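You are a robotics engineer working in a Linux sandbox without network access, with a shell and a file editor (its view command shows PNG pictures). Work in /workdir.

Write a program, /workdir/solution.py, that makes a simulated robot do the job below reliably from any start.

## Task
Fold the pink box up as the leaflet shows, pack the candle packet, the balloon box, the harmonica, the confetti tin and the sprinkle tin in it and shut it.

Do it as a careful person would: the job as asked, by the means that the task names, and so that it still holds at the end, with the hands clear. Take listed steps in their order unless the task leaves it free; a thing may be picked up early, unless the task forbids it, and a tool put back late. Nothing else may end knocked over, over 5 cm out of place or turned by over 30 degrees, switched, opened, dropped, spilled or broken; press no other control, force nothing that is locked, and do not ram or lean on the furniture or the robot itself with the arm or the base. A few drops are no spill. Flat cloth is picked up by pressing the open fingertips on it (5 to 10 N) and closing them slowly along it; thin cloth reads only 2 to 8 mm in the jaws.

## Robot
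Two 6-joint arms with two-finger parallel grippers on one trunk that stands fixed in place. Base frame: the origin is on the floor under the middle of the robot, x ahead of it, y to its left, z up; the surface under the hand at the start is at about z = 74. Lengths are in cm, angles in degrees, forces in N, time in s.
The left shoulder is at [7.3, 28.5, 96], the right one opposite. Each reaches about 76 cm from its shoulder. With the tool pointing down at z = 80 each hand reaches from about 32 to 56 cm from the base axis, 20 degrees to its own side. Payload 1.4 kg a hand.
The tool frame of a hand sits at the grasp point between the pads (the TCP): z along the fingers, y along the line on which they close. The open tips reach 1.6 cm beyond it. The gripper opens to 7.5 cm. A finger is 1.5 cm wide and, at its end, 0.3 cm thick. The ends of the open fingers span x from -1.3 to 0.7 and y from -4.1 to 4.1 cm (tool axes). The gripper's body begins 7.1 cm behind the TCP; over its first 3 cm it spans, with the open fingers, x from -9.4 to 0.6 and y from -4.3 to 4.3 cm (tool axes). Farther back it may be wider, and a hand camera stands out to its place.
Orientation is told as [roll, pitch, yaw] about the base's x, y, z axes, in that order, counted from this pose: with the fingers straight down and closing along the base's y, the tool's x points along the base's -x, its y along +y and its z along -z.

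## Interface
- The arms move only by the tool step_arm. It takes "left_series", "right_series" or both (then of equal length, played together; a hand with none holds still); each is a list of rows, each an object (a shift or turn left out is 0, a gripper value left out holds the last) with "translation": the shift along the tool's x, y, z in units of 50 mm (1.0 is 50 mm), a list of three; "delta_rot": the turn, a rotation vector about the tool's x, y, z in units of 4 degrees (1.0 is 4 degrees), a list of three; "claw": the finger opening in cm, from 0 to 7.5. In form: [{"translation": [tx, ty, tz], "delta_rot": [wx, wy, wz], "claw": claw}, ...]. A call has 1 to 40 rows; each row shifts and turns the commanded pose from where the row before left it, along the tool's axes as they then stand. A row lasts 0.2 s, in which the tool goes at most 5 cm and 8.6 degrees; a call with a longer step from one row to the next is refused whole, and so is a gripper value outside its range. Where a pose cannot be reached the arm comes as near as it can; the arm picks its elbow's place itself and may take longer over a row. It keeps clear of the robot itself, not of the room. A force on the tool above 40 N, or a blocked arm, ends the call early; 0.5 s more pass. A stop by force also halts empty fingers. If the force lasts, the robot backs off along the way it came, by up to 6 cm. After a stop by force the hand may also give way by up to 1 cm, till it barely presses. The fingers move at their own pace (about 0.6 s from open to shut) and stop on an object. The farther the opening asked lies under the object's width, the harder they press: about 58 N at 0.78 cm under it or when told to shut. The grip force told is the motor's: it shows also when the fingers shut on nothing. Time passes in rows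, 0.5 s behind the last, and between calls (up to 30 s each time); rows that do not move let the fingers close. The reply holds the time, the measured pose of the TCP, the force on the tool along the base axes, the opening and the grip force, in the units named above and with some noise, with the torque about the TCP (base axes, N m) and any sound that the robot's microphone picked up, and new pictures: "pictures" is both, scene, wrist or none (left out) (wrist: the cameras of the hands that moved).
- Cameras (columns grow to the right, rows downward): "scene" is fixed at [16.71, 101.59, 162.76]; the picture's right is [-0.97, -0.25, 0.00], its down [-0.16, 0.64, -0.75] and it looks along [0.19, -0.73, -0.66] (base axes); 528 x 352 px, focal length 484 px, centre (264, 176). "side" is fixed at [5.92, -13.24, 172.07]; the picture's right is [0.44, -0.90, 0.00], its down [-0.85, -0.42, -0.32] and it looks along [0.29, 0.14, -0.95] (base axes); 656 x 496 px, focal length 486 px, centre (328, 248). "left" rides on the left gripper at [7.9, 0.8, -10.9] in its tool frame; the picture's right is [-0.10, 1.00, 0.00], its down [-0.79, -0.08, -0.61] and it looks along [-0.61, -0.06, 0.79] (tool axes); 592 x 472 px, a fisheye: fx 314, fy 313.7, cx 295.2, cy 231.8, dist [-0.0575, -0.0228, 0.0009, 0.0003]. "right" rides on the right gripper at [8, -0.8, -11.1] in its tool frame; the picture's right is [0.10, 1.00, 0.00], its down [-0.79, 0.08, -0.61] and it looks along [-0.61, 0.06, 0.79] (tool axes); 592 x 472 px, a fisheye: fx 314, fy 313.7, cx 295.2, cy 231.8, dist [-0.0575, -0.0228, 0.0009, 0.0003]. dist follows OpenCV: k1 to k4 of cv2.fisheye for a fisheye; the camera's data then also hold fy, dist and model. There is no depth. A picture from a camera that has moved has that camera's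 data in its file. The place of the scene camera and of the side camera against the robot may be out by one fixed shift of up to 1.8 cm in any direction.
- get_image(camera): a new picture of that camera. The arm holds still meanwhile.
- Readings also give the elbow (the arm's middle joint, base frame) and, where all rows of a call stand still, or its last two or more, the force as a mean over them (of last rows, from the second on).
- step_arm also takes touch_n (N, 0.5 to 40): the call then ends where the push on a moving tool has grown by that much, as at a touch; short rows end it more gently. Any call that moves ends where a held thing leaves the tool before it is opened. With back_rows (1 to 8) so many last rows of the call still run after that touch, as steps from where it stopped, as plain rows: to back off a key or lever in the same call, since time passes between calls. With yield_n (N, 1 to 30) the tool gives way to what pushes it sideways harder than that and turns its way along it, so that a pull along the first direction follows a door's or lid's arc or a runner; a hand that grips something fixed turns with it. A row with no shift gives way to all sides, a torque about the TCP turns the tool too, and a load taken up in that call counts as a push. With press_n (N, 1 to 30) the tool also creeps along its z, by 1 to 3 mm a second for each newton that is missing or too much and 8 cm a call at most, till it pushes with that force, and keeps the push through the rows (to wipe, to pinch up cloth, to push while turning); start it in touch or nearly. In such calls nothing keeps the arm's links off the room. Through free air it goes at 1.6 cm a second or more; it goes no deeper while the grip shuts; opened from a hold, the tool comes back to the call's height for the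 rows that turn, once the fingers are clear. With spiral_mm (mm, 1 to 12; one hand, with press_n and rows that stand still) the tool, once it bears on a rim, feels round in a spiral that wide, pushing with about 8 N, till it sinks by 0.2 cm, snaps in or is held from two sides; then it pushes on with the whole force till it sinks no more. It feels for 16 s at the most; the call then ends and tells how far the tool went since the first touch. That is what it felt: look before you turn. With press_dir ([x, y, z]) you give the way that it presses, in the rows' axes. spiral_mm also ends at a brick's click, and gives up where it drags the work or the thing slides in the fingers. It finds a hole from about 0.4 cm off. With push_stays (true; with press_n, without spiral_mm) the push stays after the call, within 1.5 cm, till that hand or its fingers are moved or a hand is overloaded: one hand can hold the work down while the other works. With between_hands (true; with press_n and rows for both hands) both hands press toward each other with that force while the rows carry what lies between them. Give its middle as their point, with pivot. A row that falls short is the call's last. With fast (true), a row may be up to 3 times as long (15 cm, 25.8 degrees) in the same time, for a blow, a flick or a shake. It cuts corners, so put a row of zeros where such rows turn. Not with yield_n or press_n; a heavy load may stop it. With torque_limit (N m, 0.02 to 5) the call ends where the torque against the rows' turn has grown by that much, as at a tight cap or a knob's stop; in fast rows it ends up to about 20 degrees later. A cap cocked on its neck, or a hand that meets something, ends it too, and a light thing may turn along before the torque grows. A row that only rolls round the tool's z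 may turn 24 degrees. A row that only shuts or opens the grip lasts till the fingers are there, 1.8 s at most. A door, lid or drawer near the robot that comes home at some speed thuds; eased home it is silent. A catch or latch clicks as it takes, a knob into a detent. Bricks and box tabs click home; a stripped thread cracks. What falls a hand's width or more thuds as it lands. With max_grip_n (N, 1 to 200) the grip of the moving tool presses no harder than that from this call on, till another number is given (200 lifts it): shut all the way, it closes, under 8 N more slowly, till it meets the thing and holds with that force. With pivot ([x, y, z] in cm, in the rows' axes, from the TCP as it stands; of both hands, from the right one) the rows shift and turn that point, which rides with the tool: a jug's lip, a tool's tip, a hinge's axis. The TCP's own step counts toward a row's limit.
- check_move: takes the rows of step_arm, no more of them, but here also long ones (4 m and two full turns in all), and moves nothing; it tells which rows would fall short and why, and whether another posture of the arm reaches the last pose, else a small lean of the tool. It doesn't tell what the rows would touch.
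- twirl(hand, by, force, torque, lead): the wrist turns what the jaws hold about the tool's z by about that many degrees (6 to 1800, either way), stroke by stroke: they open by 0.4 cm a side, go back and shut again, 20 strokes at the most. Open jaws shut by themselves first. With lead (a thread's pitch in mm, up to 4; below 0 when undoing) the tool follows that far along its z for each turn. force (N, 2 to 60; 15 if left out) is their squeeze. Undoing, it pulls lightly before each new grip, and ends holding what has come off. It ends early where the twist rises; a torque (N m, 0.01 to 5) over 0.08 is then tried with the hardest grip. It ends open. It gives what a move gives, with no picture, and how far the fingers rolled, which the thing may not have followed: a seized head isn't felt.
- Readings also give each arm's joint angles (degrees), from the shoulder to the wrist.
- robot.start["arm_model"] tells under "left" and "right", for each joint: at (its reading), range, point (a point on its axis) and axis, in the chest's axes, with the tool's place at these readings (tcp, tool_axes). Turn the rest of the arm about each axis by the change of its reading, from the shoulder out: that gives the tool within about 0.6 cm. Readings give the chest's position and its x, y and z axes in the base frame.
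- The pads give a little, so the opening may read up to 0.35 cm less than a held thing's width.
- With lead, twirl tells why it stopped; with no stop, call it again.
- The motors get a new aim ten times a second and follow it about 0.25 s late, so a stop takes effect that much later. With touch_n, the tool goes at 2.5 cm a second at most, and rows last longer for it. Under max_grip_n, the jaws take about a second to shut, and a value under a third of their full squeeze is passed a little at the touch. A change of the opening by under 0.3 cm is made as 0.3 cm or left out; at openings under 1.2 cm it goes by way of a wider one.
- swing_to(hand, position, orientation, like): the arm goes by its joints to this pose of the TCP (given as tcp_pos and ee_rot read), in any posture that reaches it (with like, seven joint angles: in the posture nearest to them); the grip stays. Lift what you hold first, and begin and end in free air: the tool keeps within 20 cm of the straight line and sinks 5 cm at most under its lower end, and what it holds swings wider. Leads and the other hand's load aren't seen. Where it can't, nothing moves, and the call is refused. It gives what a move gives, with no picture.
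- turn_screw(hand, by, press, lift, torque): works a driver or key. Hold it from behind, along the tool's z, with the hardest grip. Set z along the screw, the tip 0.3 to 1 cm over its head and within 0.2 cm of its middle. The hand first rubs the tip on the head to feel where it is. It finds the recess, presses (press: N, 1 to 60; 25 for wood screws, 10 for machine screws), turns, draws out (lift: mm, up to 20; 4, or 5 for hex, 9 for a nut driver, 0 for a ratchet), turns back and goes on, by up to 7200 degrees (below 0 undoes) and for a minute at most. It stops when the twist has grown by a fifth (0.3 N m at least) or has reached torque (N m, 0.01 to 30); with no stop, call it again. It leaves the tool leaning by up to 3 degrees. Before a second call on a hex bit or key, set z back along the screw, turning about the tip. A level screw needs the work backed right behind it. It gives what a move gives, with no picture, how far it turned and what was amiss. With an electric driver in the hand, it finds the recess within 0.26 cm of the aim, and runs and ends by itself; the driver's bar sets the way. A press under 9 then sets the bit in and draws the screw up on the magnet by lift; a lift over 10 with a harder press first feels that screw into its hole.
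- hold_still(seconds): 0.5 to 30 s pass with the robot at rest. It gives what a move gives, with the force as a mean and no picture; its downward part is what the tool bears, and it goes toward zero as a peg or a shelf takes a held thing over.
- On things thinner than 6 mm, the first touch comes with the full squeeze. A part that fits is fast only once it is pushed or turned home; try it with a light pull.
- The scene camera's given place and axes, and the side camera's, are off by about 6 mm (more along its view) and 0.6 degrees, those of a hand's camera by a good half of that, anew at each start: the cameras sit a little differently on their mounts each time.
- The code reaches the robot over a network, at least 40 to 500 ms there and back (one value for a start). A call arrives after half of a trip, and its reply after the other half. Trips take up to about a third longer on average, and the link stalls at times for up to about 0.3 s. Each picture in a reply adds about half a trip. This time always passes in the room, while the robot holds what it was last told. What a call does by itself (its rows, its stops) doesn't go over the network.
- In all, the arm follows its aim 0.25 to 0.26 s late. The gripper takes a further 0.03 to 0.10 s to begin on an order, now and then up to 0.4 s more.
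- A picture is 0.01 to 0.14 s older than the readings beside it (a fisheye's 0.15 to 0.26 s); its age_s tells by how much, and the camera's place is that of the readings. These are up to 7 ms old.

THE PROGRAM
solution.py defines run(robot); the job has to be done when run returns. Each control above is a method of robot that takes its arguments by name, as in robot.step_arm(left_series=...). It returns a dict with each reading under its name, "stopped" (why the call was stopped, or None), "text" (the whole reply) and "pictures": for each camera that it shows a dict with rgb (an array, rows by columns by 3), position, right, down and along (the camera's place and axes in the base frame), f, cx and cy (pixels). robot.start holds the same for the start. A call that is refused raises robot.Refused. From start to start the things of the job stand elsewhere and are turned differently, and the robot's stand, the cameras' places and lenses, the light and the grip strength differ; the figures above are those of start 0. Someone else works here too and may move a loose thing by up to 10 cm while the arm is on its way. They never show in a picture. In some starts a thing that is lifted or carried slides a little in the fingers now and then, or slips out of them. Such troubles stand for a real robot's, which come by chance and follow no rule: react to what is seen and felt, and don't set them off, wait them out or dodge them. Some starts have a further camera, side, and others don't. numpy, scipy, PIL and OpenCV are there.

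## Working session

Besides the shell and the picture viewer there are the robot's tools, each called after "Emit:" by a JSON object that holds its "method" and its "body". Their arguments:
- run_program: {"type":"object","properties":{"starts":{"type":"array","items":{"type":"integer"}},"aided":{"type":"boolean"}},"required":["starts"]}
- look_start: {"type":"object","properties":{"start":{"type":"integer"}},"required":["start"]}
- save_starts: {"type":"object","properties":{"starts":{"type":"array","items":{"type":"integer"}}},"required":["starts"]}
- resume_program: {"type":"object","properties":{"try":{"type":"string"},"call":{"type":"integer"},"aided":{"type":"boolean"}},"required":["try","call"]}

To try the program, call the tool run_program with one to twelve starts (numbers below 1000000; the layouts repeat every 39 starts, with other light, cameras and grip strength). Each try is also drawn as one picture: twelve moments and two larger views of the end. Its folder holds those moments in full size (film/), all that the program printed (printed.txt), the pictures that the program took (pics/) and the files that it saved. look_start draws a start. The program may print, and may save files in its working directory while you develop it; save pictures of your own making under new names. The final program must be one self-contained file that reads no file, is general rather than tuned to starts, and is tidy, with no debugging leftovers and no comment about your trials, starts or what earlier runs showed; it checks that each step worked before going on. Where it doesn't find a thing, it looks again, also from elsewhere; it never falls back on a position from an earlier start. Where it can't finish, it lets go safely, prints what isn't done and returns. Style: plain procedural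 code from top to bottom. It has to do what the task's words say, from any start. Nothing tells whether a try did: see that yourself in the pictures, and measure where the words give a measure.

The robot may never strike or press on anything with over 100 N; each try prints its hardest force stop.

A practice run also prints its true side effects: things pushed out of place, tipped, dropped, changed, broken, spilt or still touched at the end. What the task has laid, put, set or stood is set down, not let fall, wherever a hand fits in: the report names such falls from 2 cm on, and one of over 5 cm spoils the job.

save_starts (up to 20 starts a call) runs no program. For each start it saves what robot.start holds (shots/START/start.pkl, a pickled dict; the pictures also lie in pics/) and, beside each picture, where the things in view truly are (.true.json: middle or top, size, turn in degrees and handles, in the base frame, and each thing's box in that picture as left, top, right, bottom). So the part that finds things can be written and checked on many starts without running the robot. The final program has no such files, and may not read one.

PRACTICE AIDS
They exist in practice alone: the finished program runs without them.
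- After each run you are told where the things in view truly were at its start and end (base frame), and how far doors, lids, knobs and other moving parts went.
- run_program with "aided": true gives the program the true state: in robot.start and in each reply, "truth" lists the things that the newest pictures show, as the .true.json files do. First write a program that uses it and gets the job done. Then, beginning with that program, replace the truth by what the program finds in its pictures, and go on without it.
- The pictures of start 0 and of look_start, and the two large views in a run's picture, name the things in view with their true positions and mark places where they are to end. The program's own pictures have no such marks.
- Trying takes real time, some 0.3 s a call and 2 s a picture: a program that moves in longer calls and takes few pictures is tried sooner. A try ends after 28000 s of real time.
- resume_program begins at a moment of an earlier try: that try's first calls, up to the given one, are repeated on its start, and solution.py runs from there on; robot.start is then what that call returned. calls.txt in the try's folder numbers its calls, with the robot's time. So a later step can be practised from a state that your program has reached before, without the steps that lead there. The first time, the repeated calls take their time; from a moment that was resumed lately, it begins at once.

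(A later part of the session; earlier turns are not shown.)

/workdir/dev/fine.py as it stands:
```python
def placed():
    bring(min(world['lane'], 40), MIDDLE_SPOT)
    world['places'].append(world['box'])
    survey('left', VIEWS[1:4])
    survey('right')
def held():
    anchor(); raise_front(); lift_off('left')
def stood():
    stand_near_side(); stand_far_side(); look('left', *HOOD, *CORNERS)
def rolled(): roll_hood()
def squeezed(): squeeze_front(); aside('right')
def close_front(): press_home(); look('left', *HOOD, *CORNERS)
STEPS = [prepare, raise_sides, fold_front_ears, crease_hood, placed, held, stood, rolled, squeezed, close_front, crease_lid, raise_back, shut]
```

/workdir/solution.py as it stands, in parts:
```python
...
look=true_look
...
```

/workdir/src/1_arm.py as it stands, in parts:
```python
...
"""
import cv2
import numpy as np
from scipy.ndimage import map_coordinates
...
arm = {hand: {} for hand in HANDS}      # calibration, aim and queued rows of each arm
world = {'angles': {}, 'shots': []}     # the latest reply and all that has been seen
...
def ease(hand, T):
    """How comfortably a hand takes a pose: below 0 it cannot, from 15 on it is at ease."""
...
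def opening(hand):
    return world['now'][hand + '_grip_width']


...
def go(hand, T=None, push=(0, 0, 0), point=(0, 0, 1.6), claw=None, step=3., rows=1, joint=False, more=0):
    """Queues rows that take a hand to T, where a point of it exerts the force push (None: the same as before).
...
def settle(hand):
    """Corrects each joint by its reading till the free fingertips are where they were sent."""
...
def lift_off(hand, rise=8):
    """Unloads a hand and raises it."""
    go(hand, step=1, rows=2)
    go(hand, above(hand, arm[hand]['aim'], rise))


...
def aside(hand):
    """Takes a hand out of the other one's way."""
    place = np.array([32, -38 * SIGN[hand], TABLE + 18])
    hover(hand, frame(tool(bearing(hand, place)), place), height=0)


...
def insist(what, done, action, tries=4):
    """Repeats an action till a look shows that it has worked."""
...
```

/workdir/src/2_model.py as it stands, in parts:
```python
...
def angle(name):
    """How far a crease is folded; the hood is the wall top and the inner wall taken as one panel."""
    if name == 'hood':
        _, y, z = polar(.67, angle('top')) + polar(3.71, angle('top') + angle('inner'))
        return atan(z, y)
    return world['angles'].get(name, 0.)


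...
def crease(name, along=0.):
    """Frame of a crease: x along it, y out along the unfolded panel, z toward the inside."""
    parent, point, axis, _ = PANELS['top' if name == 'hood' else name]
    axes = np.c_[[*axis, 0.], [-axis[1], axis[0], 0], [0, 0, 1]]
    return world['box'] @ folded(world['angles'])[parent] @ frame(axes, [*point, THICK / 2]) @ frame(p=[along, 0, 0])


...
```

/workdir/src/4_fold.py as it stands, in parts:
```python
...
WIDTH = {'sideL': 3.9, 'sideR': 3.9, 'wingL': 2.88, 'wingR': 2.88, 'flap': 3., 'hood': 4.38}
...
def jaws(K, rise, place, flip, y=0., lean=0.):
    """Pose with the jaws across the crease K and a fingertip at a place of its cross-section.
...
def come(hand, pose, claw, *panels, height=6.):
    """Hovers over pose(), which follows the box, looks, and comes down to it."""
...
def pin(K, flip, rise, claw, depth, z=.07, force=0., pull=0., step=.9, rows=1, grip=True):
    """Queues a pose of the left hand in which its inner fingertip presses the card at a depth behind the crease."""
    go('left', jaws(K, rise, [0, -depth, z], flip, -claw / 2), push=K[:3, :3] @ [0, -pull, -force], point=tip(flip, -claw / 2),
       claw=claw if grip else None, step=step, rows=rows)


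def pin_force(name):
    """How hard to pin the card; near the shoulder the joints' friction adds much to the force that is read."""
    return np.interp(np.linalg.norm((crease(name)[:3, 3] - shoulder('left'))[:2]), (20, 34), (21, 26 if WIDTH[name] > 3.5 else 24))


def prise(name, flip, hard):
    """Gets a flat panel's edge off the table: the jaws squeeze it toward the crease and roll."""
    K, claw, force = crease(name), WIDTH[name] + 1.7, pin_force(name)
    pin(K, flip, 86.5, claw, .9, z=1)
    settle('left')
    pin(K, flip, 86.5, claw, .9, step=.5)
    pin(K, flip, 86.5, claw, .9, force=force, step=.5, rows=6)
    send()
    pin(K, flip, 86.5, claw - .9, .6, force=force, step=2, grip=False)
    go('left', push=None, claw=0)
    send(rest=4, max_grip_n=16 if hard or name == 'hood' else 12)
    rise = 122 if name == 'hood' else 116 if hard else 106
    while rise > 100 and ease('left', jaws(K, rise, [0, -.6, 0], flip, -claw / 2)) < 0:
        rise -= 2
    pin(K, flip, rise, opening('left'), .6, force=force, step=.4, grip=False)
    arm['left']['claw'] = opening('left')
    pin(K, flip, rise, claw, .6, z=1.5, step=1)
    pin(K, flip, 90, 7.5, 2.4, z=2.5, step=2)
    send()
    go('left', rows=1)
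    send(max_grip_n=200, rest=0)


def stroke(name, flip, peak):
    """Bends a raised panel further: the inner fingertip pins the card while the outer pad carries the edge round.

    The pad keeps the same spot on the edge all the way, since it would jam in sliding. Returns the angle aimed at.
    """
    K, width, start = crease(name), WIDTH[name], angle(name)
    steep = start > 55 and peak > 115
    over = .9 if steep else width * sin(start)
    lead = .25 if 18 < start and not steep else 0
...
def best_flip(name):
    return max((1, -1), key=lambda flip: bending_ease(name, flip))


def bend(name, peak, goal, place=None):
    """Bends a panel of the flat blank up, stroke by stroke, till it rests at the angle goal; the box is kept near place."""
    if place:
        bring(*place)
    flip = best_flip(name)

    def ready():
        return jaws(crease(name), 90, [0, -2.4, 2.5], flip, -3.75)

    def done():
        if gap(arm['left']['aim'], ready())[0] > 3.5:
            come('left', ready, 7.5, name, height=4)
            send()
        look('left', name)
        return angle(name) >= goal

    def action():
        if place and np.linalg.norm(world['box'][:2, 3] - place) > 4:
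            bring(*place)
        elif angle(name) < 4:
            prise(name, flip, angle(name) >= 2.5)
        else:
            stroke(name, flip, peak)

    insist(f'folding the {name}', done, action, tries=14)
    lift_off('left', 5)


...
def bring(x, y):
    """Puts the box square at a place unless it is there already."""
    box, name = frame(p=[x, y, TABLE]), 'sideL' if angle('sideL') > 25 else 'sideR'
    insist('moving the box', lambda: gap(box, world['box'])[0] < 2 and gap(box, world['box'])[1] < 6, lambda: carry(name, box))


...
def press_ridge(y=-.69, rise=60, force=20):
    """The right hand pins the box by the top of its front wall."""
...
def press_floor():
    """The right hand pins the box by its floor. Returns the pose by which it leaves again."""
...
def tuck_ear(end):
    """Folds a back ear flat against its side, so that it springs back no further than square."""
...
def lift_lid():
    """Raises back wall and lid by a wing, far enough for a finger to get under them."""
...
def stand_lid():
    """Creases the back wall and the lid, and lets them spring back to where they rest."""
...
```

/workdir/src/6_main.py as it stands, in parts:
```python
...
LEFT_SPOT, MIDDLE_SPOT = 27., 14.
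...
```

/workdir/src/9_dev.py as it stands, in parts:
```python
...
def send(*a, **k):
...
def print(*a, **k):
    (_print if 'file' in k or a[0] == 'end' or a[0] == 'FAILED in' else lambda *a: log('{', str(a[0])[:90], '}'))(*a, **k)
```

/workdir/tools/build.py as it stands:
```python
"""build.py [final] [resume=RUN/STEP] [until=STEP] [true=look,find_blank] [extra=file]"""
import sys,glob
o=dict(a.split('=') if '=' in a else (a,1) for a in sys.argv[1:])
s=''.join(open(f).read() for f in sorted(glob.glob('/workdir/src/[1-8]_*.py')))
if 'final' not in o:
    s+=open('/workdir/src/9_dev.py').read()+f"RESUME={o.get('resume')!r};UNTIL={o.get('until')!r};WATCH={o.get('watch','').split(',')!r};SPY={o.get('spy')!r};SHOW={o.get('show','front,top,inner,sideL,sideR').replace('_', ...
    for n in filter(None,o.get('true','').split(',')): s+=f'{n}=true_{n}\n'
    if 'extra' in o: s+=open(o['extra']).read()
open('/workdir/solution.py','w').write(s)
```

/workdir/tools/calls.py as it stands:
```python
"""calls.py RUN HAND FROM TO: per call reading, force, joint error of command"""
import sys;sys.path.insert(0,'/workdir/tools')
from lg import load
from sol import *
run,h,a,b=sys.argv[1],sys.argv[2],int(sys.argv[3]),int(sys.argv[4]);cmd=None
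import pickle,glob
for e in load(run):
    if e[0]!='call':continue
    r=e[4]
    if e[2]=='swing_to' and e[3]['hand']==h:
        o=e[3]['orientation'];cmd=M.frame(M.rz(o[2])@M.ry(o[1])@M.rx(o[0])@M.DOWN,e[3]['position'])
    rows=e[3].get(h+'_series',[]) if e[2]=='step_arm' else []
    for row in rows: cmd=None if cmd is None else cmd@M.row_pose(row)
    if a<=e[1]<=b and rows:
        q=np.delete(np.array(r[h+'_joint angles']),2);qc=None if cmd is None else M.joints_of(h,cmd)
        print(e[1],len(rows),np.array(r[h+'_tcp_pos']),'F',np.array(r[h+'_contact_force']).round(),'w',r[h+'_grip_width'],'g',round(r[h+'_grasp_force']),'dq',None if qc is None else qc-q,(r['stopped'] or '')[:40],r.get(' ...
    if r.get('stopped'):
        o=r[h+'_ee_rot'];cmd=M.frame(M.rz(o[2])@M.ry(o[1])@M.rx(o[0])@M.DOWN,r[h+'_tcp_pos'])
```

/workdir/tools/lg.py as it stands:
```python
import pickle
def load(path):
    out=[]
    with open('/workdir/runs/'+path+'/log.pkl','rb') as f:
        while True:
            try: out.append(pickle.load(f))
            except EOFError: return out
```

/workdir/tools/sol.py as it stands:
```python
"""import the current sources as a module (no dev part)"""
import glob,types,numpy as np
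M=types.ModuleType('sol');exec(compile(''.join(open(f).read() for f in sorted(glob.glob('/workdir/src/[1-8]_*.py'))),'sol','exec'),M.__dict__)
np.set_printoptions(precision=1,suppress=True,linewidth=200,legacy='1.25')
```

Emit:
{"method": "resume_program", "body": {"try": "100_start32", "call": 275, "aided": true}}

```text
start 32: the program ran to its end; ended at 928 s after 114 calls; force stops 0; side effects: none; picture: runs/101_start32/film.png
truly, at the start (base frame, cm): pink box middle [44.0, 9.8, 74.1], turned 15.0 degrees; candle packet middle [54.3, -30.5, 74.8], turned 23.0 degrees; pink box inside top [44.0, 9.9, 74.3], turned 15.0 degrees; balloon box middle [54.0, -11.6, 74.9], turned -99.0 degrees; harmonica middle [36.4, -12.3, 74.8], turned 165.0 degrees; confetti tin middle [40.0, -21.0, 74.8], turned 108.0 degrees; sprinkle tin middle [51.5, -20.6, 74.9], turned 158.0 degrees; pink box left side middle [32.8, 6.7, 74.1], turned to 0.0 degrees (shut 90.0, open 0.0); pink box left back ear middle [30.6, 14.9, 74.1], turned to 0.0 degrees (shut 90.0, open 0.0); pink box left front ear middle [35.1, -1.7, 74.1], turned to 0.0 degrees (shut 90.0, open 0.0); pink box back wall middle [41.7, 18.1, 74.1], turned to -0.0 degrees (shut 90.0, open 0.0); pink box left lid wing middle [29.3, 23.3, 74.1], turned to 0.0 degrees (shut 90.0, open 0.0); pink box front wall middle [46.3, 1.4, 74.1], turned to -0.0 degrees (shut 90.0, open 0.0); pink box lid middle [39.6, 25.9, 74.1], turned to -0.0 degrees (shut 90.0, open 0.0); pink box wall top middle [46.9, -0.8, 74.1], turned to -0.0 degrees (shut 90.0, open 0.0); pink box inner wall middle [47.5, -2.9, 74.1], turned to 0.0 degrees (shut 90.0, open 0.0)
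truly, at the end (base frame, cm): pink box middle [40.3, 15.1, 74.2], turned 1.0 degrees; candle packet middle [54.3, -30.5, 74.8], turned 23.0 degrees; pink box inside top [40.3, 15.3, 74.3], turned 1.0 degrees; balloon box middle [54.0, -11.6, 74.9], turned -99.0 degrees; harmonica middle [36.4, -12.3, 74.8], turned 165.0 degrees; confetti tin middle [40.0, -21.0, 74.8], turned 108.0 degrees; sprinkle tin middle [51.5, -20.6, 74.9], turned 158.0 degrees; pink box lid flap middle [39.8, 39.5, 74.2], turned to 0.3 degrees (shut 90.0, open 0.0); pink box lid middle [40.0, 31.8, 74.2], turned to 0.0 degrees (shut 90.0, open 0.0); pink box left lid wing middle [29.3, 31.8, 74.2], turned to 0.1 degrees (shut 90.0, open 0.0); pink box right lid wing middle [50.6, 32.3, 74.2], turned to 0.2 degrees (shut 90.0, open 0.0); pink box back wall middle [40.2, 23.7, 74.2], turned to -0.0 degrees (shut 90.0, open 0.0); pink box left back ear middle [30.5, 23.4, 76.1], turned to 0.0 degrees (shut 90.0, open 0.0); pink box right back ear middle [49.8, 23.9, 76.1], turned to 0.3 degrees (shut 90.0, open 0.0); pink box left side middle [30.7, 14.9, 76.1], turned to 88.9 degrees (shut 90.0, open 0.0); pink box right side middle [50.0, 15.3, 76.1], turned to 88.9 degrees (shut 90.0, open 0.0)
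truly, parts that move: pink box left side turns from 90 (shut) to 0 (open) degrees: 0 at the start, 0 to 89.8 on the way, 88.9 at the end; pink box left back ear turns from 90 (shut) to 0 (open) degrees: 0 at the start, 0 to 0 on the way, 0 at the end; pink box left front ear turns from 90 (shut) to 0 (open) degrees: 0 at the start, 0 to 0 on the way, 0 at the end; pink box back wall turns from 90 (shut) to 0 (open) degrees: -0 at the start, -0.4 to 1.2 on the way, -0 at the end; pink box left lid wing turns from 90 (shut) to 0 (open) degrees: 0 at the start, 0 to 0.1 on the way, 0.1 at the end; pink box front wall turns from 90 (shut) to 0 (open) degrees: -0 at the start, -0 to 90.1 on the way, 89.2 at the end; pink box lid turns from 90 (shut) to 0 (open) degrees: -0 at the start, -0.1 to 0.2 on the way, 0 at the end; pink box wall top turns from 90 (shut) to 0 (open) degrees: -0 at the start, -0 to 96.3 on the way, 90.8 at the end
FAILED in crease_lid 386 folding the flap
```

```bash
cd /workdir && cut -c1-600 runs/101_start32/trace.txt | head -3; python tools/calls.py 101_start32 left 276 290 | cut -c1-150
```

```text
CREASE_LID 275: [277 flap=0 @41,14/0] [279 flap=0 @41,14/0] prise(flap) [288 flap=0 @41,14/0] prise(flap) [294 flap=0 @41,14/0] prise(flap) [300 flap=0 @41,14/0] prise(flap) [306 flap=0 @41,14/0] prise(flap) [314 flap=0 @41,14/0] prise(flap) [322 flap=0 @41,14/1] prise(flap) [330 flap=0 @40,14/1] prise(flap) [338 flap=0 @40,15/1] prise(flap) [344 flap=0 @40,15/1] prise(flap) [350 flap=0 @40,15/1] prise(flap) [359 flap=0 @40,15/1] prise(flap) [368 flap=0 @40,15/1] prise(flap) [377 flap=0 @40,15/1] prise(flap) [386 flap=0 @40,15/1] 
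FAILED folding the flap ['    ~~~~^^^^^^^^^^^^^^^^^^^^^^^^^^^^^^^^^^^^^^^^^^^^^^^^', "    insist(f'folding the {name}', done, action, tries=14)", '  File "solution.py", line 480, in insist'] recover 
276 20 [40.6 38.7 82.8] F [ 2. -1.  0.] w 7.5 g 0 dq None  
278 5 [40.5 38.8 78.3] F [-0. -0.  1.] w 7.5 g 0 dq None  
280 3 [40.8 38.9 76.6] F [-1. -1. -0.] w 4.73 g 0 dq None  
281 2 [40.7 38.9 76.5] F [ 2. -1. -0.] w 4.73 g 0 dq None  
282 2 [40.3 38.9 76.5] F [ 1.  0. -2.] w 4.73 g 0 dq None  
283 2 [40.8 38.8 76.8] F [ 2.  1. -0.] w 4.73 g 0 dq None  
284 9 [40.7 38.9 75.4] F [ 1. -0. 26.] w 4.72 g 0 dq None  
285 6 [40.7 38.6 75.4] F [-0.  0. 24.] w 4.04 g 9 dq None  
286 13 [40.6 38.7 78.2] F [-1. -1. -0.] w 7.5 g 0 dq None  
287 1 [40.6 38.7 78.2] F [-1.  1. -0.] w 7.5 g 0 dq None  
289 3 [40.4 38.9 76.6] F [-1.  0.  1.] w 4.71 g 0 dq None  
290 9 [40.3 39.1 75.4] F [-2. -2. 25.] w 4.7 g 0 dq None  
```

```bash
cd /workdir && for r in 042 076 080; do echo $r; grep -E "flap|wing" runs/${r}_start35/printed.txt | cut -c1-230 | head -12; done
```

```text
042
[-0.06  0.21 -0.37][sq wingL=0 w3.6 g15 b0.4,0.4,0.2/1/0] [top wingL=23 w3.5 g10 b0.4,0.4,0.2/1/0] [open wingL=6 w4.5 g0 b0.4,0.4,0.2/1/0] 
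[top wingL=39 w5.1 g3 b0.4,0.4,0.2/1/0] [open wingL=14 w7.5 g0 b0.4,0.4,0.2/1/0] 
[top wingL=51 w4.6 g0 b0.5,0.3,0.2/1/0] [open wingL=22 w7.5 g0 b0.5,0.3,0.2/1/0] 
[top wingL=60 w4.3 g3 b0.4,0.3,0.2/1/0] [open wingL=27 w7.5 g0 b0.4,0.3,0.2/1/0] 
CK wingL 177 530.3
[-0.01 -0.73 -0.19][sq flap=0 w4.1 g14 b0.4,0.5,0.2/1/0] [top flap=25 w4.0 g9 b0.4,0.5,0.2/1/0] [open flap=7 w4.7 g0 b0.4,0.4,0.2/1/0] 
[top flap=42 w5.1 g0 b0.4,0.1,0.2/-0/0] [open flap=16 w7.5 g0 b0.4,0.1,0.2/1/0] 
[top flap=58 w4.7 g0 b0.4,0.4,0.2/1/0] [open flap=26 w7.5 g0 b0.4,0.3,0.2/1/0] 
CK flap 189 560.0
076
[-0.01 -0.79 -0.21][sq flap=0 w4.2 g11 b0.4,0.5,0.2/1/0] [top flap=3 w2.6 g0 b0.5,0.5,0.2/1/0] [open flap=3 w4.7 g0 b0.4,0.6,0.2/1/0] 
[-0.   -0.64 -0.22][sq flap=5 w3.9 g13 b0.4,0.5,0.2/1/0] [top flap=27 w3.8 g8 b0.4,0.5,0.1/1/0] [open flap=8 w4.7 g0 b0.4,0.4,0.2/1/0] 
[top flap=44 w5.2 g4 b0.4,0.3,0.2/1/0] [open flap=18 w7.5 g0 b0.4,0.2,0.2/2/0] 
[top flap=59 w4.6 g1 b0.4,0.4,0.2/-0/0] [open flap=26 w7.5 g0 b0.4,0.3,0.2/1/0] 
CK flap25 290 800.5
[52/13 flap=48 w5.9 g0 b0.4,0.1,0.2/1/0] [77/23 flap=52 w5.1 g0 b0.5,-0.6,0.2/1/0] [103/31 flap=56 w4.0 g0 b0.5,-1.5,0.2/-0/0] [128/35 flap=48 w3.0 g5 b0.5,-2.6,0.2/-0/0] [154/28 flap=40 w2.4 g26 b0.6,-2.8,0.2/1/0] [180/-2 flap=13
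CK flap 299 816.0
080
[-0.14 -1.11 -0.3 ][sq wingR=0 w4.2 g14 b0.4,0.4,0.2/1/0] [top wingR=26 w4.1 g8 b0.4,0.4,0.2/1/0] [open wingR=7 w4.5 g0 b0.3,0.4,0.2/1/0] 
[top wingR=41 w5.1 g7 b0.3,0.4,0.2/2/0] [open wingR=16 w7.5 g0 b0.2,0.3,0.2/2/0] 
[top wingR=55 w4.5 g1 b0.3,0.3,0.2/1/0] [open wingR=24 w7.5 g0 b0.0,0.2,0.2/2/0] 
CK wingR25 321 859.2
[34/2 wingR=29 w7.1 g0 b0.2,0.3,0.2/2/0] [54/9 wingR=44 w6.8 g8 b0.2,0.3,0.2/2/0] [74/17 wingR=59 w5.9 g0 b0.1,0.2,0.2/2/0] [95/22 wingR=66 w5.1 g0 b-0.1,0.1,0.2/3/0] [115/25 wingR=56 w4.2 g1 b-0.6,-0.3,0.2/6/0] [135/24 wingR=49 w
CK wingR 333 883.0
```

```bash
cd /workdir && python - <<'E'
p='src/4_fold.py';s=open(p).read()
s=s.replace("""    pin(K, flip, rise, opening('left'), .6, force=force, step=.4, grip=False)
""","""    pin(K, flip, rise, opening('left'), .6, force=force, step=.4, rows=6, grip=False)
    send()
""")
open(p,'w').write(s)
E
cat >> dev/fine.py <<'E'
def flap(): bend('flap', 112, 60, (world['lane'], MIDDLE_SPOT))
def wingL(): bend('wingL', 160, 87, (world['lane'], MIDDLE_SPOT))
def crease_lid(): bend('wingR', 160, 87, (world['lane'], MIDDLE_SPOT))
def ears():
    bring(min(world['lane'], 40), MIDDLE_SPOT)
    aside('left')
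    press_ridge()
    for end in 'RL':
        insist('folding a back ear', lambda: angle('back ear' + end) > 85, lambda: tuck_ear(end))
    lift_off('right', 5)
def raise_back():
    out = press_floor()
    lift_lid()
    stand_lid()
    go('right', rows=2)
    go('right', out, step=1.5)
    send()
STEPS = STEPS[:-3] + [flap, wingL, crease_lid, ears, raise_back, shut]
E
python tools/build.py true=look,find_blank resume=100_start32/close_front extra=dev/fine.py watch=prise,shut_lid show=back,lid,flap,wingL,wingR,back_earL
```

```text
(no output)
```

Emit:
{"method": "resume_program", "body": {"try": "100_start32", "call": 275, "aided": true}}

```text
start 32: the program ran to its end; ended at 1019 s after 247 calls; force stops 0; side effects: none; picture: runs/102_start32/film.png
truly, at the start (base frame, cm): pink box middle [44.0, 9.8, 74.1], turned 15.0 degrees; candle packet middle [54.3, -30.5, 74.8], turned 23.0 degrees; pink box inside top [44.0, 9.9, 74.3], turned 15.0 degrees; balloon box middle [54.0, -11.6, 74.9], turned -99.0 degrees; harmonica middle [36.4, -12.3, 74.8], turned 165.0 degrees; confetti tin middle [40.0, -21.0, 74.8], turned 108.0 degrees; sprinkle tin middle [51.5, -20.6, 74.9], turned 158.0 degrees; pink box left side middle [32.8, 6.7, 74.1], turned to 0.0 degrees (shut 90.0, open 0.0); pink box left back ear middle [30.6, 14.9, 74.1], turned to 0.0 degrees (shut 90.0, open 0.0); pink box left front ear middle [35.1, -1.7, 74.1], turned to 0.0 degrees (shut 90.0, open 0.0); pink box back wall middle [41.7, 18.1, 74.1], turned to -0.0 degrees (shut 90.0, open 0.0); pink box left lid wing middle [29.3, 23.3, 74.1], turned to 0.0 degrees (shut 90.0, open 0.0); pink box front wall middle [46.3, 1.4, 74.1], turned to -0.0 degrees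 (shut 90.0, open 0.0); pink box lid middle [39.6, 25.9, 74.1], turned to -0.0 degrees (shut 90.0, open 0.0); pink box wall top middle [46.9, -0.8, 74.1], turned to -0.0 degrees (shut 90.0, open 0.0); pink box inner wall middle [47.5, -2.9, 74.1], turned to 0.0 degrees (shut 90.0, open 0.0)
truly, at the end (base frame, cm): pink box middle [40.3, 13.9, 74.2], turned -1.0 degrees; candle packet middle [54.3, -30.5, 74.8], turned 23.0 degrees; pink box inside top [40.3, 14.1, 74.3], turned -1.0 degrees; balloon box middle [54.0, -11.6, 74.9], turned -99.0 degrees; harmonica middle [36.4, -12.3, 74.8], turned 165.0 degrees; confetti tin middle [40.0, -21.0, 74.8], turned 108.0 degrees; sprinkle tin middle [51.5, -20.6, 74.9], turned 158.0 degrees; pink box lid flap middle [40.5, 38.3, 74.2], turned to 0.1 degrees (shut 90.0, open 0.0); pink box lid middle [40.5, 30.6, 74.1], turned to -0.0 degrees (shut 90.0, open 0.0); pink box left lid wing middle [29.8, 31.0, 74.2], turned to 0.1 degrees (shut 90.0, open 0.0); pink box right lid wing middle [51.1, 30.8, 74.2], turned to 0.2 degrees (shut 90.0, open 0.0); pink box back wall middle [40.4, 22.5, 74.2], turned to 0.0 degrees (shut 90.0, open 0.0); pink box left back ear middle [30.7, 22.6, 76.1], turned to 0.0 degrees (shut 90.0, open 0.0); pink box right back ear middle [50.0, 22.3, 76.1], turned to 0.3 degrees (shut 90.0, open 0.0); pink box left side middle [30.6, 14.0, 76.1], turned to 89.4 degrees (shut 90.0, open 0.0); pink box right side middle [49.9, 13.8, 76.1], turned to 88.9 degrees (shut 90.0, open 0.0)
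truly, parts that move: pink box left side turns from 90 (shut) to 0 (open) degrees: 0 at the start, 0 to 89.4 on the way, 89.4 at the end; pink box left back ear turns from 90 (shut) to 0 (open) degrees: 0 at the start, 0 to 0 on the way, 0 at the end; pink box left front ear turns from 90 (shut) to 0 (open) degrees: 0 at the start, 0 to 89.5 on the way, 89.5 at the end; pink box back wall turns from 90 (shut) to 0 (open) degrees: -0 at the start, -0 to -0 on the way, 0 at the end; pink box left lid wing turns from 90 (shut) to 0 (open) degrees: 0 at the start, 0 to 0.1 on the way, 0.1 at the end; pink box front wall turns from 90 (shut) to 0 (open) degrees: -0 at the start, -0 to 89.2 on the way, 89.2 at the end; pink box lid turns from 90 (shut) to 0 (open) degrees: -0 at the start, -0 to -0 on the way, -0 at the end; pink box wall top turns from 90 (shut) to 0 (open) degrees: -0 at the start, -0 to 90.8 on the way, 90.8 at the end
FAILED in flap 519 folding the flap
```

```bash
cd /workdir && cut -c1-170 runs/102_start32/trace.txt | head -22 | sed 's/back=-\?0 lid=-\?0//; s/wL=0 wR=0 beL=0//'; ls runs/102_start32/pics | head -12
```

```text
FLAP 275: [277 flap=0 @41,14/0] [279 flap=0 @41,14/0] prise(flap) 
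  <281  flap=0  @40.8,14.2/0 t0 l [ 0.  24.4  0.9] F [ 2.  1. -0.] w4.7> 
  <283  flap=0  @40.8,14.2/0 t0 l [-0.  24.4  0.9] F [-0. -0. -0.] w4.7> 
  <285  flap=0  @40.8,14.2/0 t0 l [-0.4 24.3  0.8] F [-0. -0.  1.] w4.7> 
  <287  flap=0  @40.8,14.2/0 t0 l [-0.3 24.4  1. ] F [-0.  0.  1.] w4.7> 
  <289  flap=0  @40.8,14.2/0 t0 l [-0.1 24.5 -0.2] F [ -1.   0. -26.] w4.7> 
  <291  flap=0  @40.8,14.3/0 t0 l [-0.1 24.2 -0.2] F [ -1.   0. -24.] w4.0> 
  <293  flap=0  @40.8,14.4/0 t0 l [-0.1 23.2  0.3] F [ -0.   1. -20.] w2.6> 
  <295  flap=0  @40.8,14.4/0 t0 l [-0.2 24.   2.5] F [ 2.  1. -2.] w7.5> 
  <297  flap=0  @40.8,14.4/0 t0 l [-0.2 24.1  2.5] F [ 1.  1. -0.] w7.5> [298 flap=0 @41,14/0] prise(flap) 
  <300  flap=0  @40.8,14.4/0 t0 l [-0.1 24.4  1.1] F [ 1.  0. -0.] w4.8> 
  <302  flap=0  @40.8,14.4/0 t0 l [-0.2 24.4  0.8] F [ 2. -1. -0.] w4.8> 
  <304  flap=0  @40.8,14.4/0 t0 l [-0.7 24.2  0.6] F [-2. -0.  1.] w4.8> 
  <306  flap=0  @40.8,14.4/0 t0 l [-0.5 24.3  0.8] F [ 1.  1. -1.] w4.8> 
  <308  flap=0  @40.8,14.4/0 t0 l [-0.  24.5 -0.2] F [ -1.  -0. -26.] w4.7> 
  <310  flap=0  @40.8,14.5/0 t0 l [-0.1 24.2 -0.2] F [ -1.  -1. -23.] w4.0> 
  <312  flap=0  @40.9,14.8/0 t0 l [-0.2 22.1 -0.1] F [ -1.   3. -20.] w0.0> 
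  <314  flap=0  @40.9,14.7/0 t0 l [-0.4 24.   2.5] F [ 1.  0. -1.] w7.5> 
  <316  flap=0  @40.9,14.7/0 t0 l [-0.4 24.   2.6] F [2. 0. 0.] w7.5> [317 flap=0 @41,15/0] prise(flap) 
  <319  flap=0  @40.9,14.7/0 t0 l [-0.4 24.5  0.9] F [ 1. -1. -0.] w4.7> 
  <321  flap=0  @40.9,14.7/0 t0 l [ 0.1 24.4  0.9] F [ 1.  1. -0.] w4.7> 
327_left.json
327_left.png
329_left.json
329_left.png
331_left.json
331_left.png
333_left.json
333_left.png
335_left.json
335_left.png
337_left.json
337_left.png
```

```bash
cd /workdir && python - <<'E'
p='src/4_fold.py';s=open(p).read()
old=s[s.index("def prise("):s.index("def stroke(")]
new='''def prise(name, flip, grip):
    """Gets a flat panel's edge off the table: the jaws squeeze it toward the crease and roll."""
    K, claw, force = crease(name), WIDTH[name] + 2.1, pin_force(name)
    pin(K, flip, 86.5, claw, 1.3, z=1)
    settle('left')
    pin(K, flip, 86.5, claw, 1.3, step=.5)
    pin(K, flip, 86.5, claw, 1.3, force=force, step=.5, rows=6)
    send()
    pin(K, flip, 86.5, claw - .9, 1., force=force, step=2, grip=False)
    go('left', push=None, claw=0)
    send(rest=4, max_grip_n=grip)
    rise = 122 if name == 'hood' else 114
    while rise > 100 and ease('left', jaws(K, rise, [0, -1, 0], flip, -claw / 2)) < 0:
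        rise -= 2
    pin(K, flip, rise, opening('left'), 1., force=force, step=.4, rows=8, grip=False)
    arm['left']['claw'] = opening('left')
    pin(K, flip, rise, claw, 1., z=1.5, step=1)
    pin(K, flip, 90, 7.5, 2.4, z=2.5, step=2)
    send()
    go('left', rows=1)
    send(max_grip_n=200, rest=0)


'''
s=s.replace(old,new)
s=s.replace("    flip = best_flip(name)\n\n    def ready():","    flip, grips = best_flip(name), cycle((18, 22, 15) if name in ('flap', 'hood') else (15, 19, 12))\n\n    def ready():")
s=s.replace("prise(name, flip, angle(name) >= 2.5)","prise(name, flip, next(grips))")
open(p,'w').write(s)
p='src/1_arm.py';s=open(p).read()
s=s.replace("import cv2\n","from itertools import cycle\n\nimport cv2\n")
open(p,'w').write(s)
E
python tools/build.py true=look,find_blank resume=100_start32/close_front extra=dev/fine.py watch=shut_lid show=back,lid,flap,wingL,wingR,back_earL
```

```text
(no output)
```

Emit:
{"method": "resume_program", "body": {"try": "100_start32", "call": 275, "aided": true}}

```text
start 32: the program ran to its end; ended at 1026 s after 143 calls; force stops 1, the hardest at 80 N; side effects: bd box lid is still touched; picture: runs/103_start32/film.png
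truly, at the start (base frame, cm): pink box middle [44.0, 9.8, 74.1], turned 15.0 degrees; candle packet middle [54.3, -30.5, 74.8], turned 23.0 degrees; pink box inside top [44.0, 9.9, 74.3], turned 15.0 degrees; balloon box middle [54.0, -11.6, 74.9], turned -99.0 degrees; harmonica middle [36.4, -12.3, 74.8], turned 165.0 degrees; confetti tin middle [40.0, -21.0, 74.8], turned 108.0 degrees; sprinkle tin middle [51.5, -20.6, 74.9], turned 158.0 degrees; pink box left side middle [32.8, 6.7, 74.1], turned to 0.0 degrees (shut 90.0, open 0.0); pink box left back ear middle [30.6, 14.9, 74.1], turned to 0.0 degrees (shut 90.0, open 0.0); pink box left front ear middle [35.1, -1.7, 74.1], turned to 0.0 degrees (shut 90.0, open 0.0); pink box back wall middle [41.7, 18.1, 74.1], turned to -0.0 degrees (shut 90.0, open 0.0); pink box left lid wing middle [29.3, 23.3, 74.1], turned to 0.0 degrees (shut 90.0, open 0.0); pink box front wall middle [46.3, 1.4, 74.1], turned to -0.0 degrees (shut 90.0, open 0.0); pink box lid middle [39.6, 25.9, 74.1], turned to -0.0 degrees (shut 90.0, open 0.0); pink box wall top middle [46.9, -0.8, 74.1], turned to -0.0 degrees (shut 90.0, open 0.0); pink box inner wall middle [47.5, -2.9, 74.1], turned to 0.0 degrees (shut 90.0, open 0.0)
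truly, at the end (base frame, cm): pink box middle [39.2, -1.0, 74.2], turned -1.0 degrees; candle packet middle [54.3, -30.5, 74.8], turned 23.0 degrees; pink box inside top [39.2, -0.9, 74.3], turned -1.0 degrees; balloon box middle [54.0, -11.6, 74.9], turned -99.0 degrees; harmonica middle [36.4, -12.3, 74.8], turned 165.0 degrees; confetti tin middle [40.0, -21.0, 74.8], turned 108.0 degrees; sprinkle tin middle [51.5, -20.6, 74.9], turned 158.0 degrees; pink box lid flap middle [39.4, 14.8, 88.5], turned to 55.4 degrees (shut 90.0, open 0.0); pink box lid middle [39.4, 11.8, 82.0], turned to 8.1 degrees (shut 90.0, open 0.0); pink box back wall middle [39.3, 7.0, 75.6], turned to 46.8 degrees (shut 90.0, open 0.0); pink box left back ear middle [31.8, 5.4, 76.1], turned to 91.9 degrees (shut 90.0, open 0.0); pink box left lid wing middle [30.2, 11.0, 83.1], turned to 89.8 degrees (shut 90.0, open 0.0); pink box right back ear middle [46.7, 5.1, 76.1], turned to 91.7 degrees (shut 90.0, open 0.0); pink box right lid wing middle [48.5, 10.7, 83.1], turned to 92.2 degrees (shut 90.0, open 0.0); pink box left side middle [29.5, -0.8, 76.1], turned to 89.0 degrees (shut 90.0, open 0.0); pink box wall top middle [39.0, -7.4, 78.0], turned to 90.9 degrees (shut 90.0, open 0.0)
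truly, parts that move: pink box left side turns from 90 (shut) to 0 (open) degrees: 0 at the start, 0 to 89.5 on the way, 89 at the end; pink box left back ear turns from 90 (shut) to 0 (open) degrees: 0 at the start, 0 to 172 on the way, 91.9 at the end; pink box left front ear turns from 90 (shut) to 0 (open) degrees: 0 at the start, 0 to 89.5 on the way, 89.5 at the end; pink box back wall turns from 90 (shut) to 0 (open) degrees: -0 at the start, -0.4 to 90.8 on the way, 46.8 at the end; pink box left lid wing turns from 90 (shut) to 0 (open) degrees: 0 at the start, 0 to 91 on the way, 89.8 at the end; pink box front wall turns from 90 (shut) to 0 (open) degrees: -0 at the start, -0 to 89.2 on the way, 89.2 at the end; pink box lid turns from 90 (shut) to 0 (open) degrees: -0 at the start, -0.1 to 22.4 on the way, 8.1 at the end; pink box wall top turns from 90 (shut) to 0 (open) degrees: -0 at the start, -0 to 90.9 on the way, 90.9 at the end
FAILED in shut 415 stopped in row 27 (right hand): the force on the tool passed its limit at 80 N (the readings are fro
```

```bash
cd /workdir && cut -c1-900 runs/103_start32/trace.txt; python tools/calls.py 103_start32 right 408 418 | cut -c1-150
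```

```text
FLAP 275: [277 flap=0 @41,14/0] [279 flap=0 @41,14/0] prise(flap) [285 flap=1 @41,14/0] prise(flap) [293 flap=4 @41,14/0] prise(flap) [299 flap=12 @41,14/0] stroke(flap) >53 [302 flap=19 @41,14/0] stroke(flap) >103 [305 flap=49 @41,14/0] stroke(flap) >112 [308 flap=65 @41,14/0] 
WINGL 309: [311 wL=0 @41,14/0] [313 wL=0 @41,14/0] prise(wingL) [322 wL=12 @41,14/0] stroke(wingL) >52 [325 wL=19 @41,14/0] stroke(wingL) >106 [328 wL=40 @41,14/-2] stroke(wingL) >161 [331 wL=91 @41,14/-2] 
CREASE_LID 332: [334 wR=0 @41,14/-2] [336 wR=0 @41,14/-2] prise(wingR) [343 wR=12 @41,14/-2] stroke(wingR) >52 [346 wR=18 @41,14/-2] stroke(wingR) >60 [349 wR=22 @41,14/-1] stroke(wingR) >124 [352 wR=40 @39,13/7] stroke(wingR) >161 [356 wR=92 @39,13/7] 
EARS 357: carry(sideL) [359 sL=89 @39,13/7] [362 sL=90 @40,13/0] press_ridge [365 @40,13/0] tuck_ear(R) [369 beR=0 @40,13/0] [376 beR=92 @40,13/0] tuck_ear(L) [378 beL=0 @40,13/0] [385 beL=92 @40,13/0] 
RAISE_BACK 386: press_floor [388 @40,13/0] lift_lid [391 back=0 lid? @40,13/0] [398 back=13 lid? @40,13/0] stand_lid push_lid [400 back=13 lid? @40,13/0] [403 back=42 lid? @40,13/0] 
SHUT 404: shut_lid press_ridge 
  <406 lid=7 flap=55 wL=90 @39.8,12.7/0 t0 r [-0.  -5.6 10.4] F [-1. -2. -0.] w0.0> [407 @40,13/0] 
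  <409 lid=7 flap=55 beL=92 @39.8,12.7/0 t0 r [-0.2 -5.4  4.8] F [-0.  0. -1.] w0.0> 
  <411 lid=7 flap=55 beL=92 @39.8,12.7/0 t0 r [-0.5 -6.   3.4] F [ -1.   0. -15.] w0.0> push_lid 
  <413 lid=7 flap=55 beL=92 @39.8,12.7/0 t0 l [-0.2 19.9 15.4] F [-0.  1. -1.] w0.0> [414 back? lid=7 @40,13/0] <STOP 415 stopped in row 27 (right hand): the force on the tool passed its limit> 
FAILED stopped in row 27 (right hand): the force on the tool passed its limit at 80 N (the readings are from after the stop); the commanded pose is now the measured one ['    ~~~~^^', "    _send(*a, **k); h = hands[0]; robot.get_image(camera=SPY or h); t = true_angles(); b = truth().get('pink box'); n = world['now']", '  File "solution.py", line 365, in send'] recover 
408 5 [39.7  5.9 80.3] F [ 0. -0.  1.] w 0.0 g 35 dq None  
410 9 [39.4  5.4 79. ] F [ 1.  0. 15.] w 0.0 g 35 dq None  
417 10 [38.4  3.7 83.7] F [-0.  0. -0.] w 1.5 g 0 dq [-0.3 -1.3 -0.4 -0.2 -0.9  0. ]  
```

View /workdir/runs/103_start32/film.png

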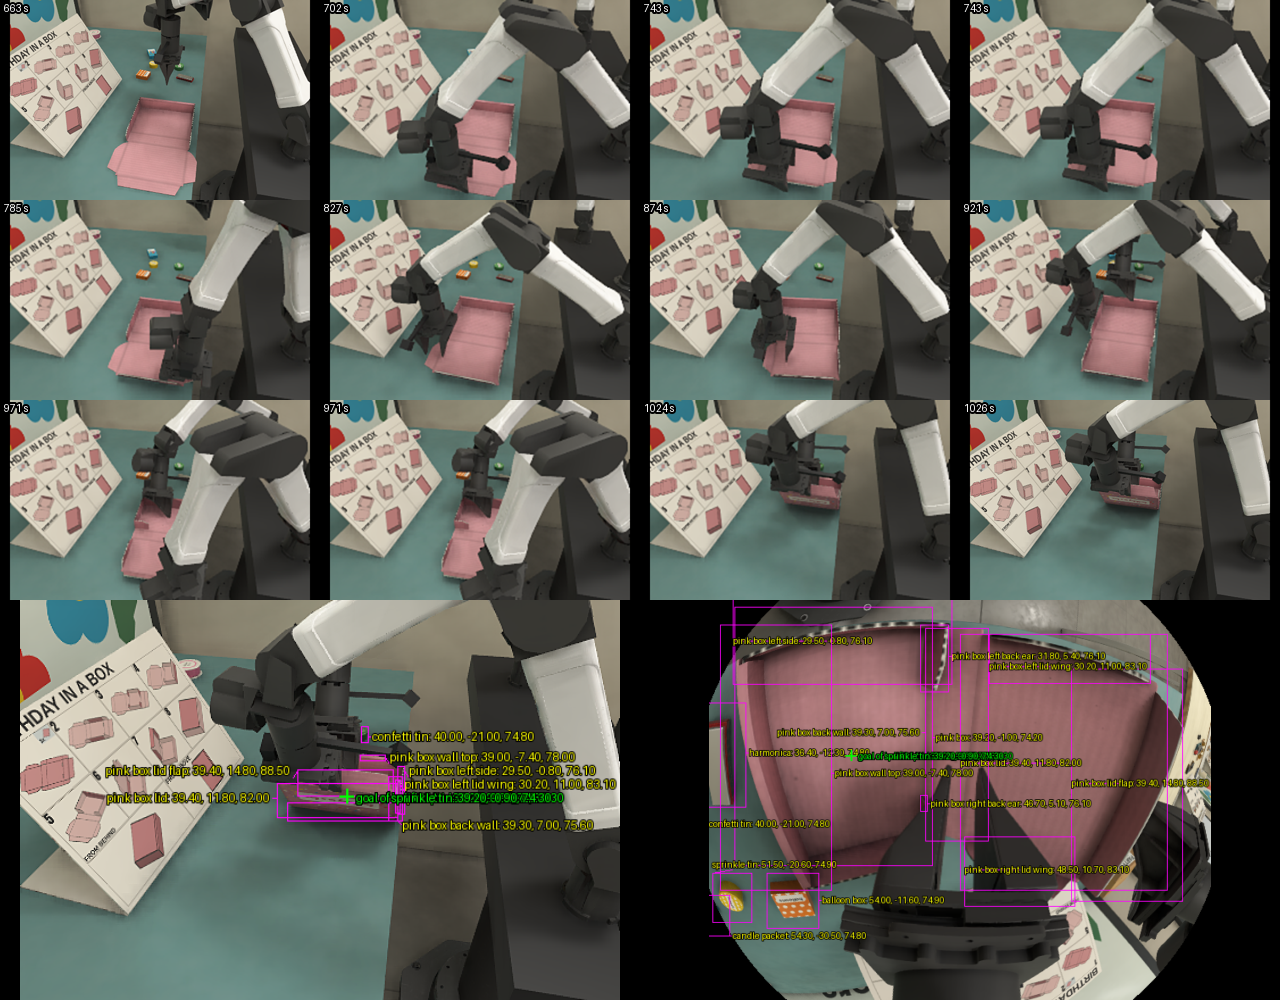

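```bash
cd /workdir; python - <<'E'
import sys;sys.path.insert(0,'/workdir/tools')
from lg import load
last=None
for e in load('103_start32'):
    if e[0]=='call' and e[2]=='get_image':
        t={x['name'].replace('pink box ',''):x for x in e[4]['truth']}
        v=[t.get(k,{}).get('now') for k in('lid flap','left lid wing','right lid wing','back wall','lid')]
        if e[1]>300 and v[0] is not None: print(e[1],e[4].get('time_s'),v,end=' | ')
E
grep -E "^(30[5-9]|33[0-9]|39[0-9]|40[0-6]) " runs/103_start32/calls.txt | head -3; grep -h "" runs/091_start35/printed.txt | tail -12 | cut -c1-700
```

```text
302 None [19.0, 0.1, 0.2, -0.0, 0.0] | 305 None [49.3, 0.1, 0.2, -0.0, 0.0] | 308 None [64.7, 0.1, 0.2, -0.0, 0.0] | 311 None [64.7, 0.1, 0.2, -0.0, 0.0] | 313 None [64.7, 0.1, 0.2, -0.0, 0.0] | 322 None [64.7, 12.0, 0.2, -0.1, 0.0] | 325 None [64.7, 18.6, 0.2, -0.1, 0.0] | 328 None [64.7, 39.7, 0.2, -0.0, 0.0] | 331 None [64.7, 91.0, 0.2, -0.1, 0.0] | 334 None [64.7, 91.0, 0.2, -0.1, 0.0] | 336 None [64.7, 91.0, 0.2, -0.1, 0.0] | 343 None [64.7, 91.0, 11.5, -0.0, 0.0] | 346 None [64.7, 91.0, 17.6, -0.0, 0.0] | 349 None [64.6, 90.9, 22.2, -0.1, 0.0] | 352 None [64.6, 90.8, 39.9, 0.0, -0.0] | 356 None [64.6, 90.8, 92.3, -0.0, 0.0] | 365 None [64.6, 90.8, None, 0.0, None] | 400 None [49.3, None, None, 13.0, None] | 403 None [55.4, None, None, 41.9, None] | 406 None [55.4, 89.8, None, None, 7.2] | 407 None [55.4, 89.8, None, None, 7.2] | 409 None [55.4, None, None, None, 7.2] | 411 None [55.4, None, None, None, 7.2] | 413 None [55.4, None, None, None, 7.2] | 414 None [55.4, None, None, None, 7.2] | 305 743.1 s get_image
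306 746.3 s step_arm
307 750.6 s step_arm
CK half 401 1116.0
[158 back=91 lid=66 flap=100 wingL=88 wingR=92 w0.0 g40 b0.4,0.4,0.1/1/0]  [0.3 0.  0.2]
[alone back=91 lid=67 flap=100 wingL=88 wingR=92 w0.0 g40 b0.4,0.4,0.1/1/0] [165 back=91 lid=74 flap=100 wingL=88 wingR=92 w0.0 g40 b0.4,0.4,0.1/1/0]  [ 0.3 -0.1  0.3]
[170 back=91 lid=80 flap=100 wingL=88 wingR=92 w0.0 g40 b0.4,0.4,0.1/1/0]  [ 0.3 -0.1  0.4]
[175 back=91 lid=85 flap=100 wingL=88 wingR? w0.0 g40 b0.4,0.4,0.1/1/0]  [ 0.3 -0.1  0.5]
[180 back=91 lid=90 flap=100 wingL=88 wingR? w0.0 g40 b0.4,0.4,0.1/1/0]  [ 0.4 -0.2  0.5]
[N6 back=91 lid=93 flap=100 wingL=88 wingR? w0.0 g40 b0.4,0.5,0.1/1/0]  [ 0.4 -0.3  0.9]
[N10 back=91 lid=93 flap=100 wingL=88 wingR? w0.0 g40 b0.4,0.5,0.1/1/0]  [ 0.3 -0.3  1. ]
[N16 back=91 lid=93 flap=100 wingL=88 wingR? w0.0 g40 b0.4,0.5,0.1/1/0]  [ 0.4 -0.4  1.1]
[N24 back=91 lid=93 flap=101 wingL=88 wingR? w0.0 g39 b0.4,0.5,0.1/1/0]  [ 0.4 -0.5  1.2]
CK pressed 411 1135.5
[free back=69 lid=66 flap=100 wingL=88 wingR=92 w0.0 g39 b0.3,-3.0,0.1/1/0] 
```

```bash
cd /workdir && cat runs/092_start35/printed.txt | cut -c1-900 | tail -14; grep -h "" runs/090_start35/printed.txt | cut -c1-1200 | tail -8
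```

```text
[135 back=91 lid=43 flap=93 wingL=89 wingR=92 w0.0 g41 b0.4,0.4,0.2/1/0]  [ 0.2  0.2 -0. ]
CK half 410 1136.8
[145 back=91 lid=53 flap=93 wingL=89 wingR=92 w0.0 g41 b0.4,0.4,0.1/1/0]  [ 0.2 -0.1  0.2] [0.2 0.5 0.7]
[152 back=91 lid=61 flap=93 wingL=89 wingR=92 w0.0 g40 b0.4,0.4,0.1/1/0]  [ 0.3 -0.1  0.5] [0.2 0.5 0.7]
[158 back=91 lid=69 flap=93 wingL=89 wingR=92 w0.0 g40 b0.4,0.4,0.1/1/0]  [ 0.4 -0.2  0.8] [0.2 0.5 0.8]
[163 back=91 lid=74 flap=94 wingL=89 wingR=92 w0.0 g40 b0.4,0.4,0.1/1/0]  [ 0.4 -0.4  0.8] [0.2 0.5 0.7]
[168 back=91 lid=75 flap=94 wingL=89 wingR=92 w0.0 g41 b0.4,0.4,0.1/1/0]  [ 0.4 -0.5  0.2] [0.2 0.5 0.8]
[172 back=91 lid=75 flap=94 wingL=89 wingR=92 w0.0 g40 b0.4,0.4,0.1/1/0]  [ 0.4 -0.7 -0.4] [0.2 0.5 0.8]
CK in 416 1144.6
[alone back=91 lid=75 flap=94 wingL=89 wingR=92 w0.0 g40 b0.4,0.4,0.1/1/0] [N7 back=91 lid=75 flap=94 wingL=89 wingR=92 w0.0 g40 b0.4,0.4,0.1/1/0]  [ 0.4 -0.8 -1.7]
[N12 back=91 lid=75 flap=94 wingL=89 wingR=92 w0.0 g40 b0.4,0.4,0.1/1/0]  [ 0.4 -0.9 -1.6]
[N20 back=91 lid=75 flap=93 wingL=89 wingR=92 w0.0 g40 b0.4,0.4,0.1/1/0]  [ 0.7 -1.  -1.2]
CK pressed 421 1158.8
[free back=52 lid=44 flap=93 wingL=89 wingR=92 w0.0 g40 b0.9,-10.6,0.1/4/0] 
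  File "solution.py", line 20, in run
    go(h,push=[0,0,-N],rows=3);send(pictures='wrist');state('N%d'%N,*SHUT);print(sound(),inv(S['box'])[:3,:3]@miss(h))
                               ~~~~^^^^^^^^^^^^^^^^^^
  File "/workdir/dev/core.py", line 213, in send
    if STRICT: raise RuntimeError('stopped')
               ^^^^^^^^^^^^^^^^^^^^^^^^^^^^^
RuntimeError: stopped
```

```bash
cd /workdir && cat > dev/s1.py <<'E'
exec(open('/workdir/dev/fine.py').read())
def flap(): bend('flap', 160, 96, (world['lane'], MIDDLE_SPOT))
def wing(name):
    bend(name, 125, 56, (world['lane'], MIDDLE_SPOT))
    for peak in (146, 150, 150, 150):
        if angle(name) < 79:
            bend(name, peak, angle(name) + .01) if False else None
            flip = best_flip(name)
            come('left', lambda: jaws(crease(name), 90, [0, -2.4, 2.5], flip, -3.75), 7.5, name, height=4)
            stroke(name, flip, peak); look('left', name)
    lift_off('left', 5)
def wingL(): wing('wingL')
def crease_lid(): wing('wingR')
STEPS = STEPS[:10] + [flap, wingL, crease_lid, ears, raise_back]
E
python tools/build.py true=look,find_blank resume=100_start32/close_front extra=dev/s1.py
```

```text
(no output)
```

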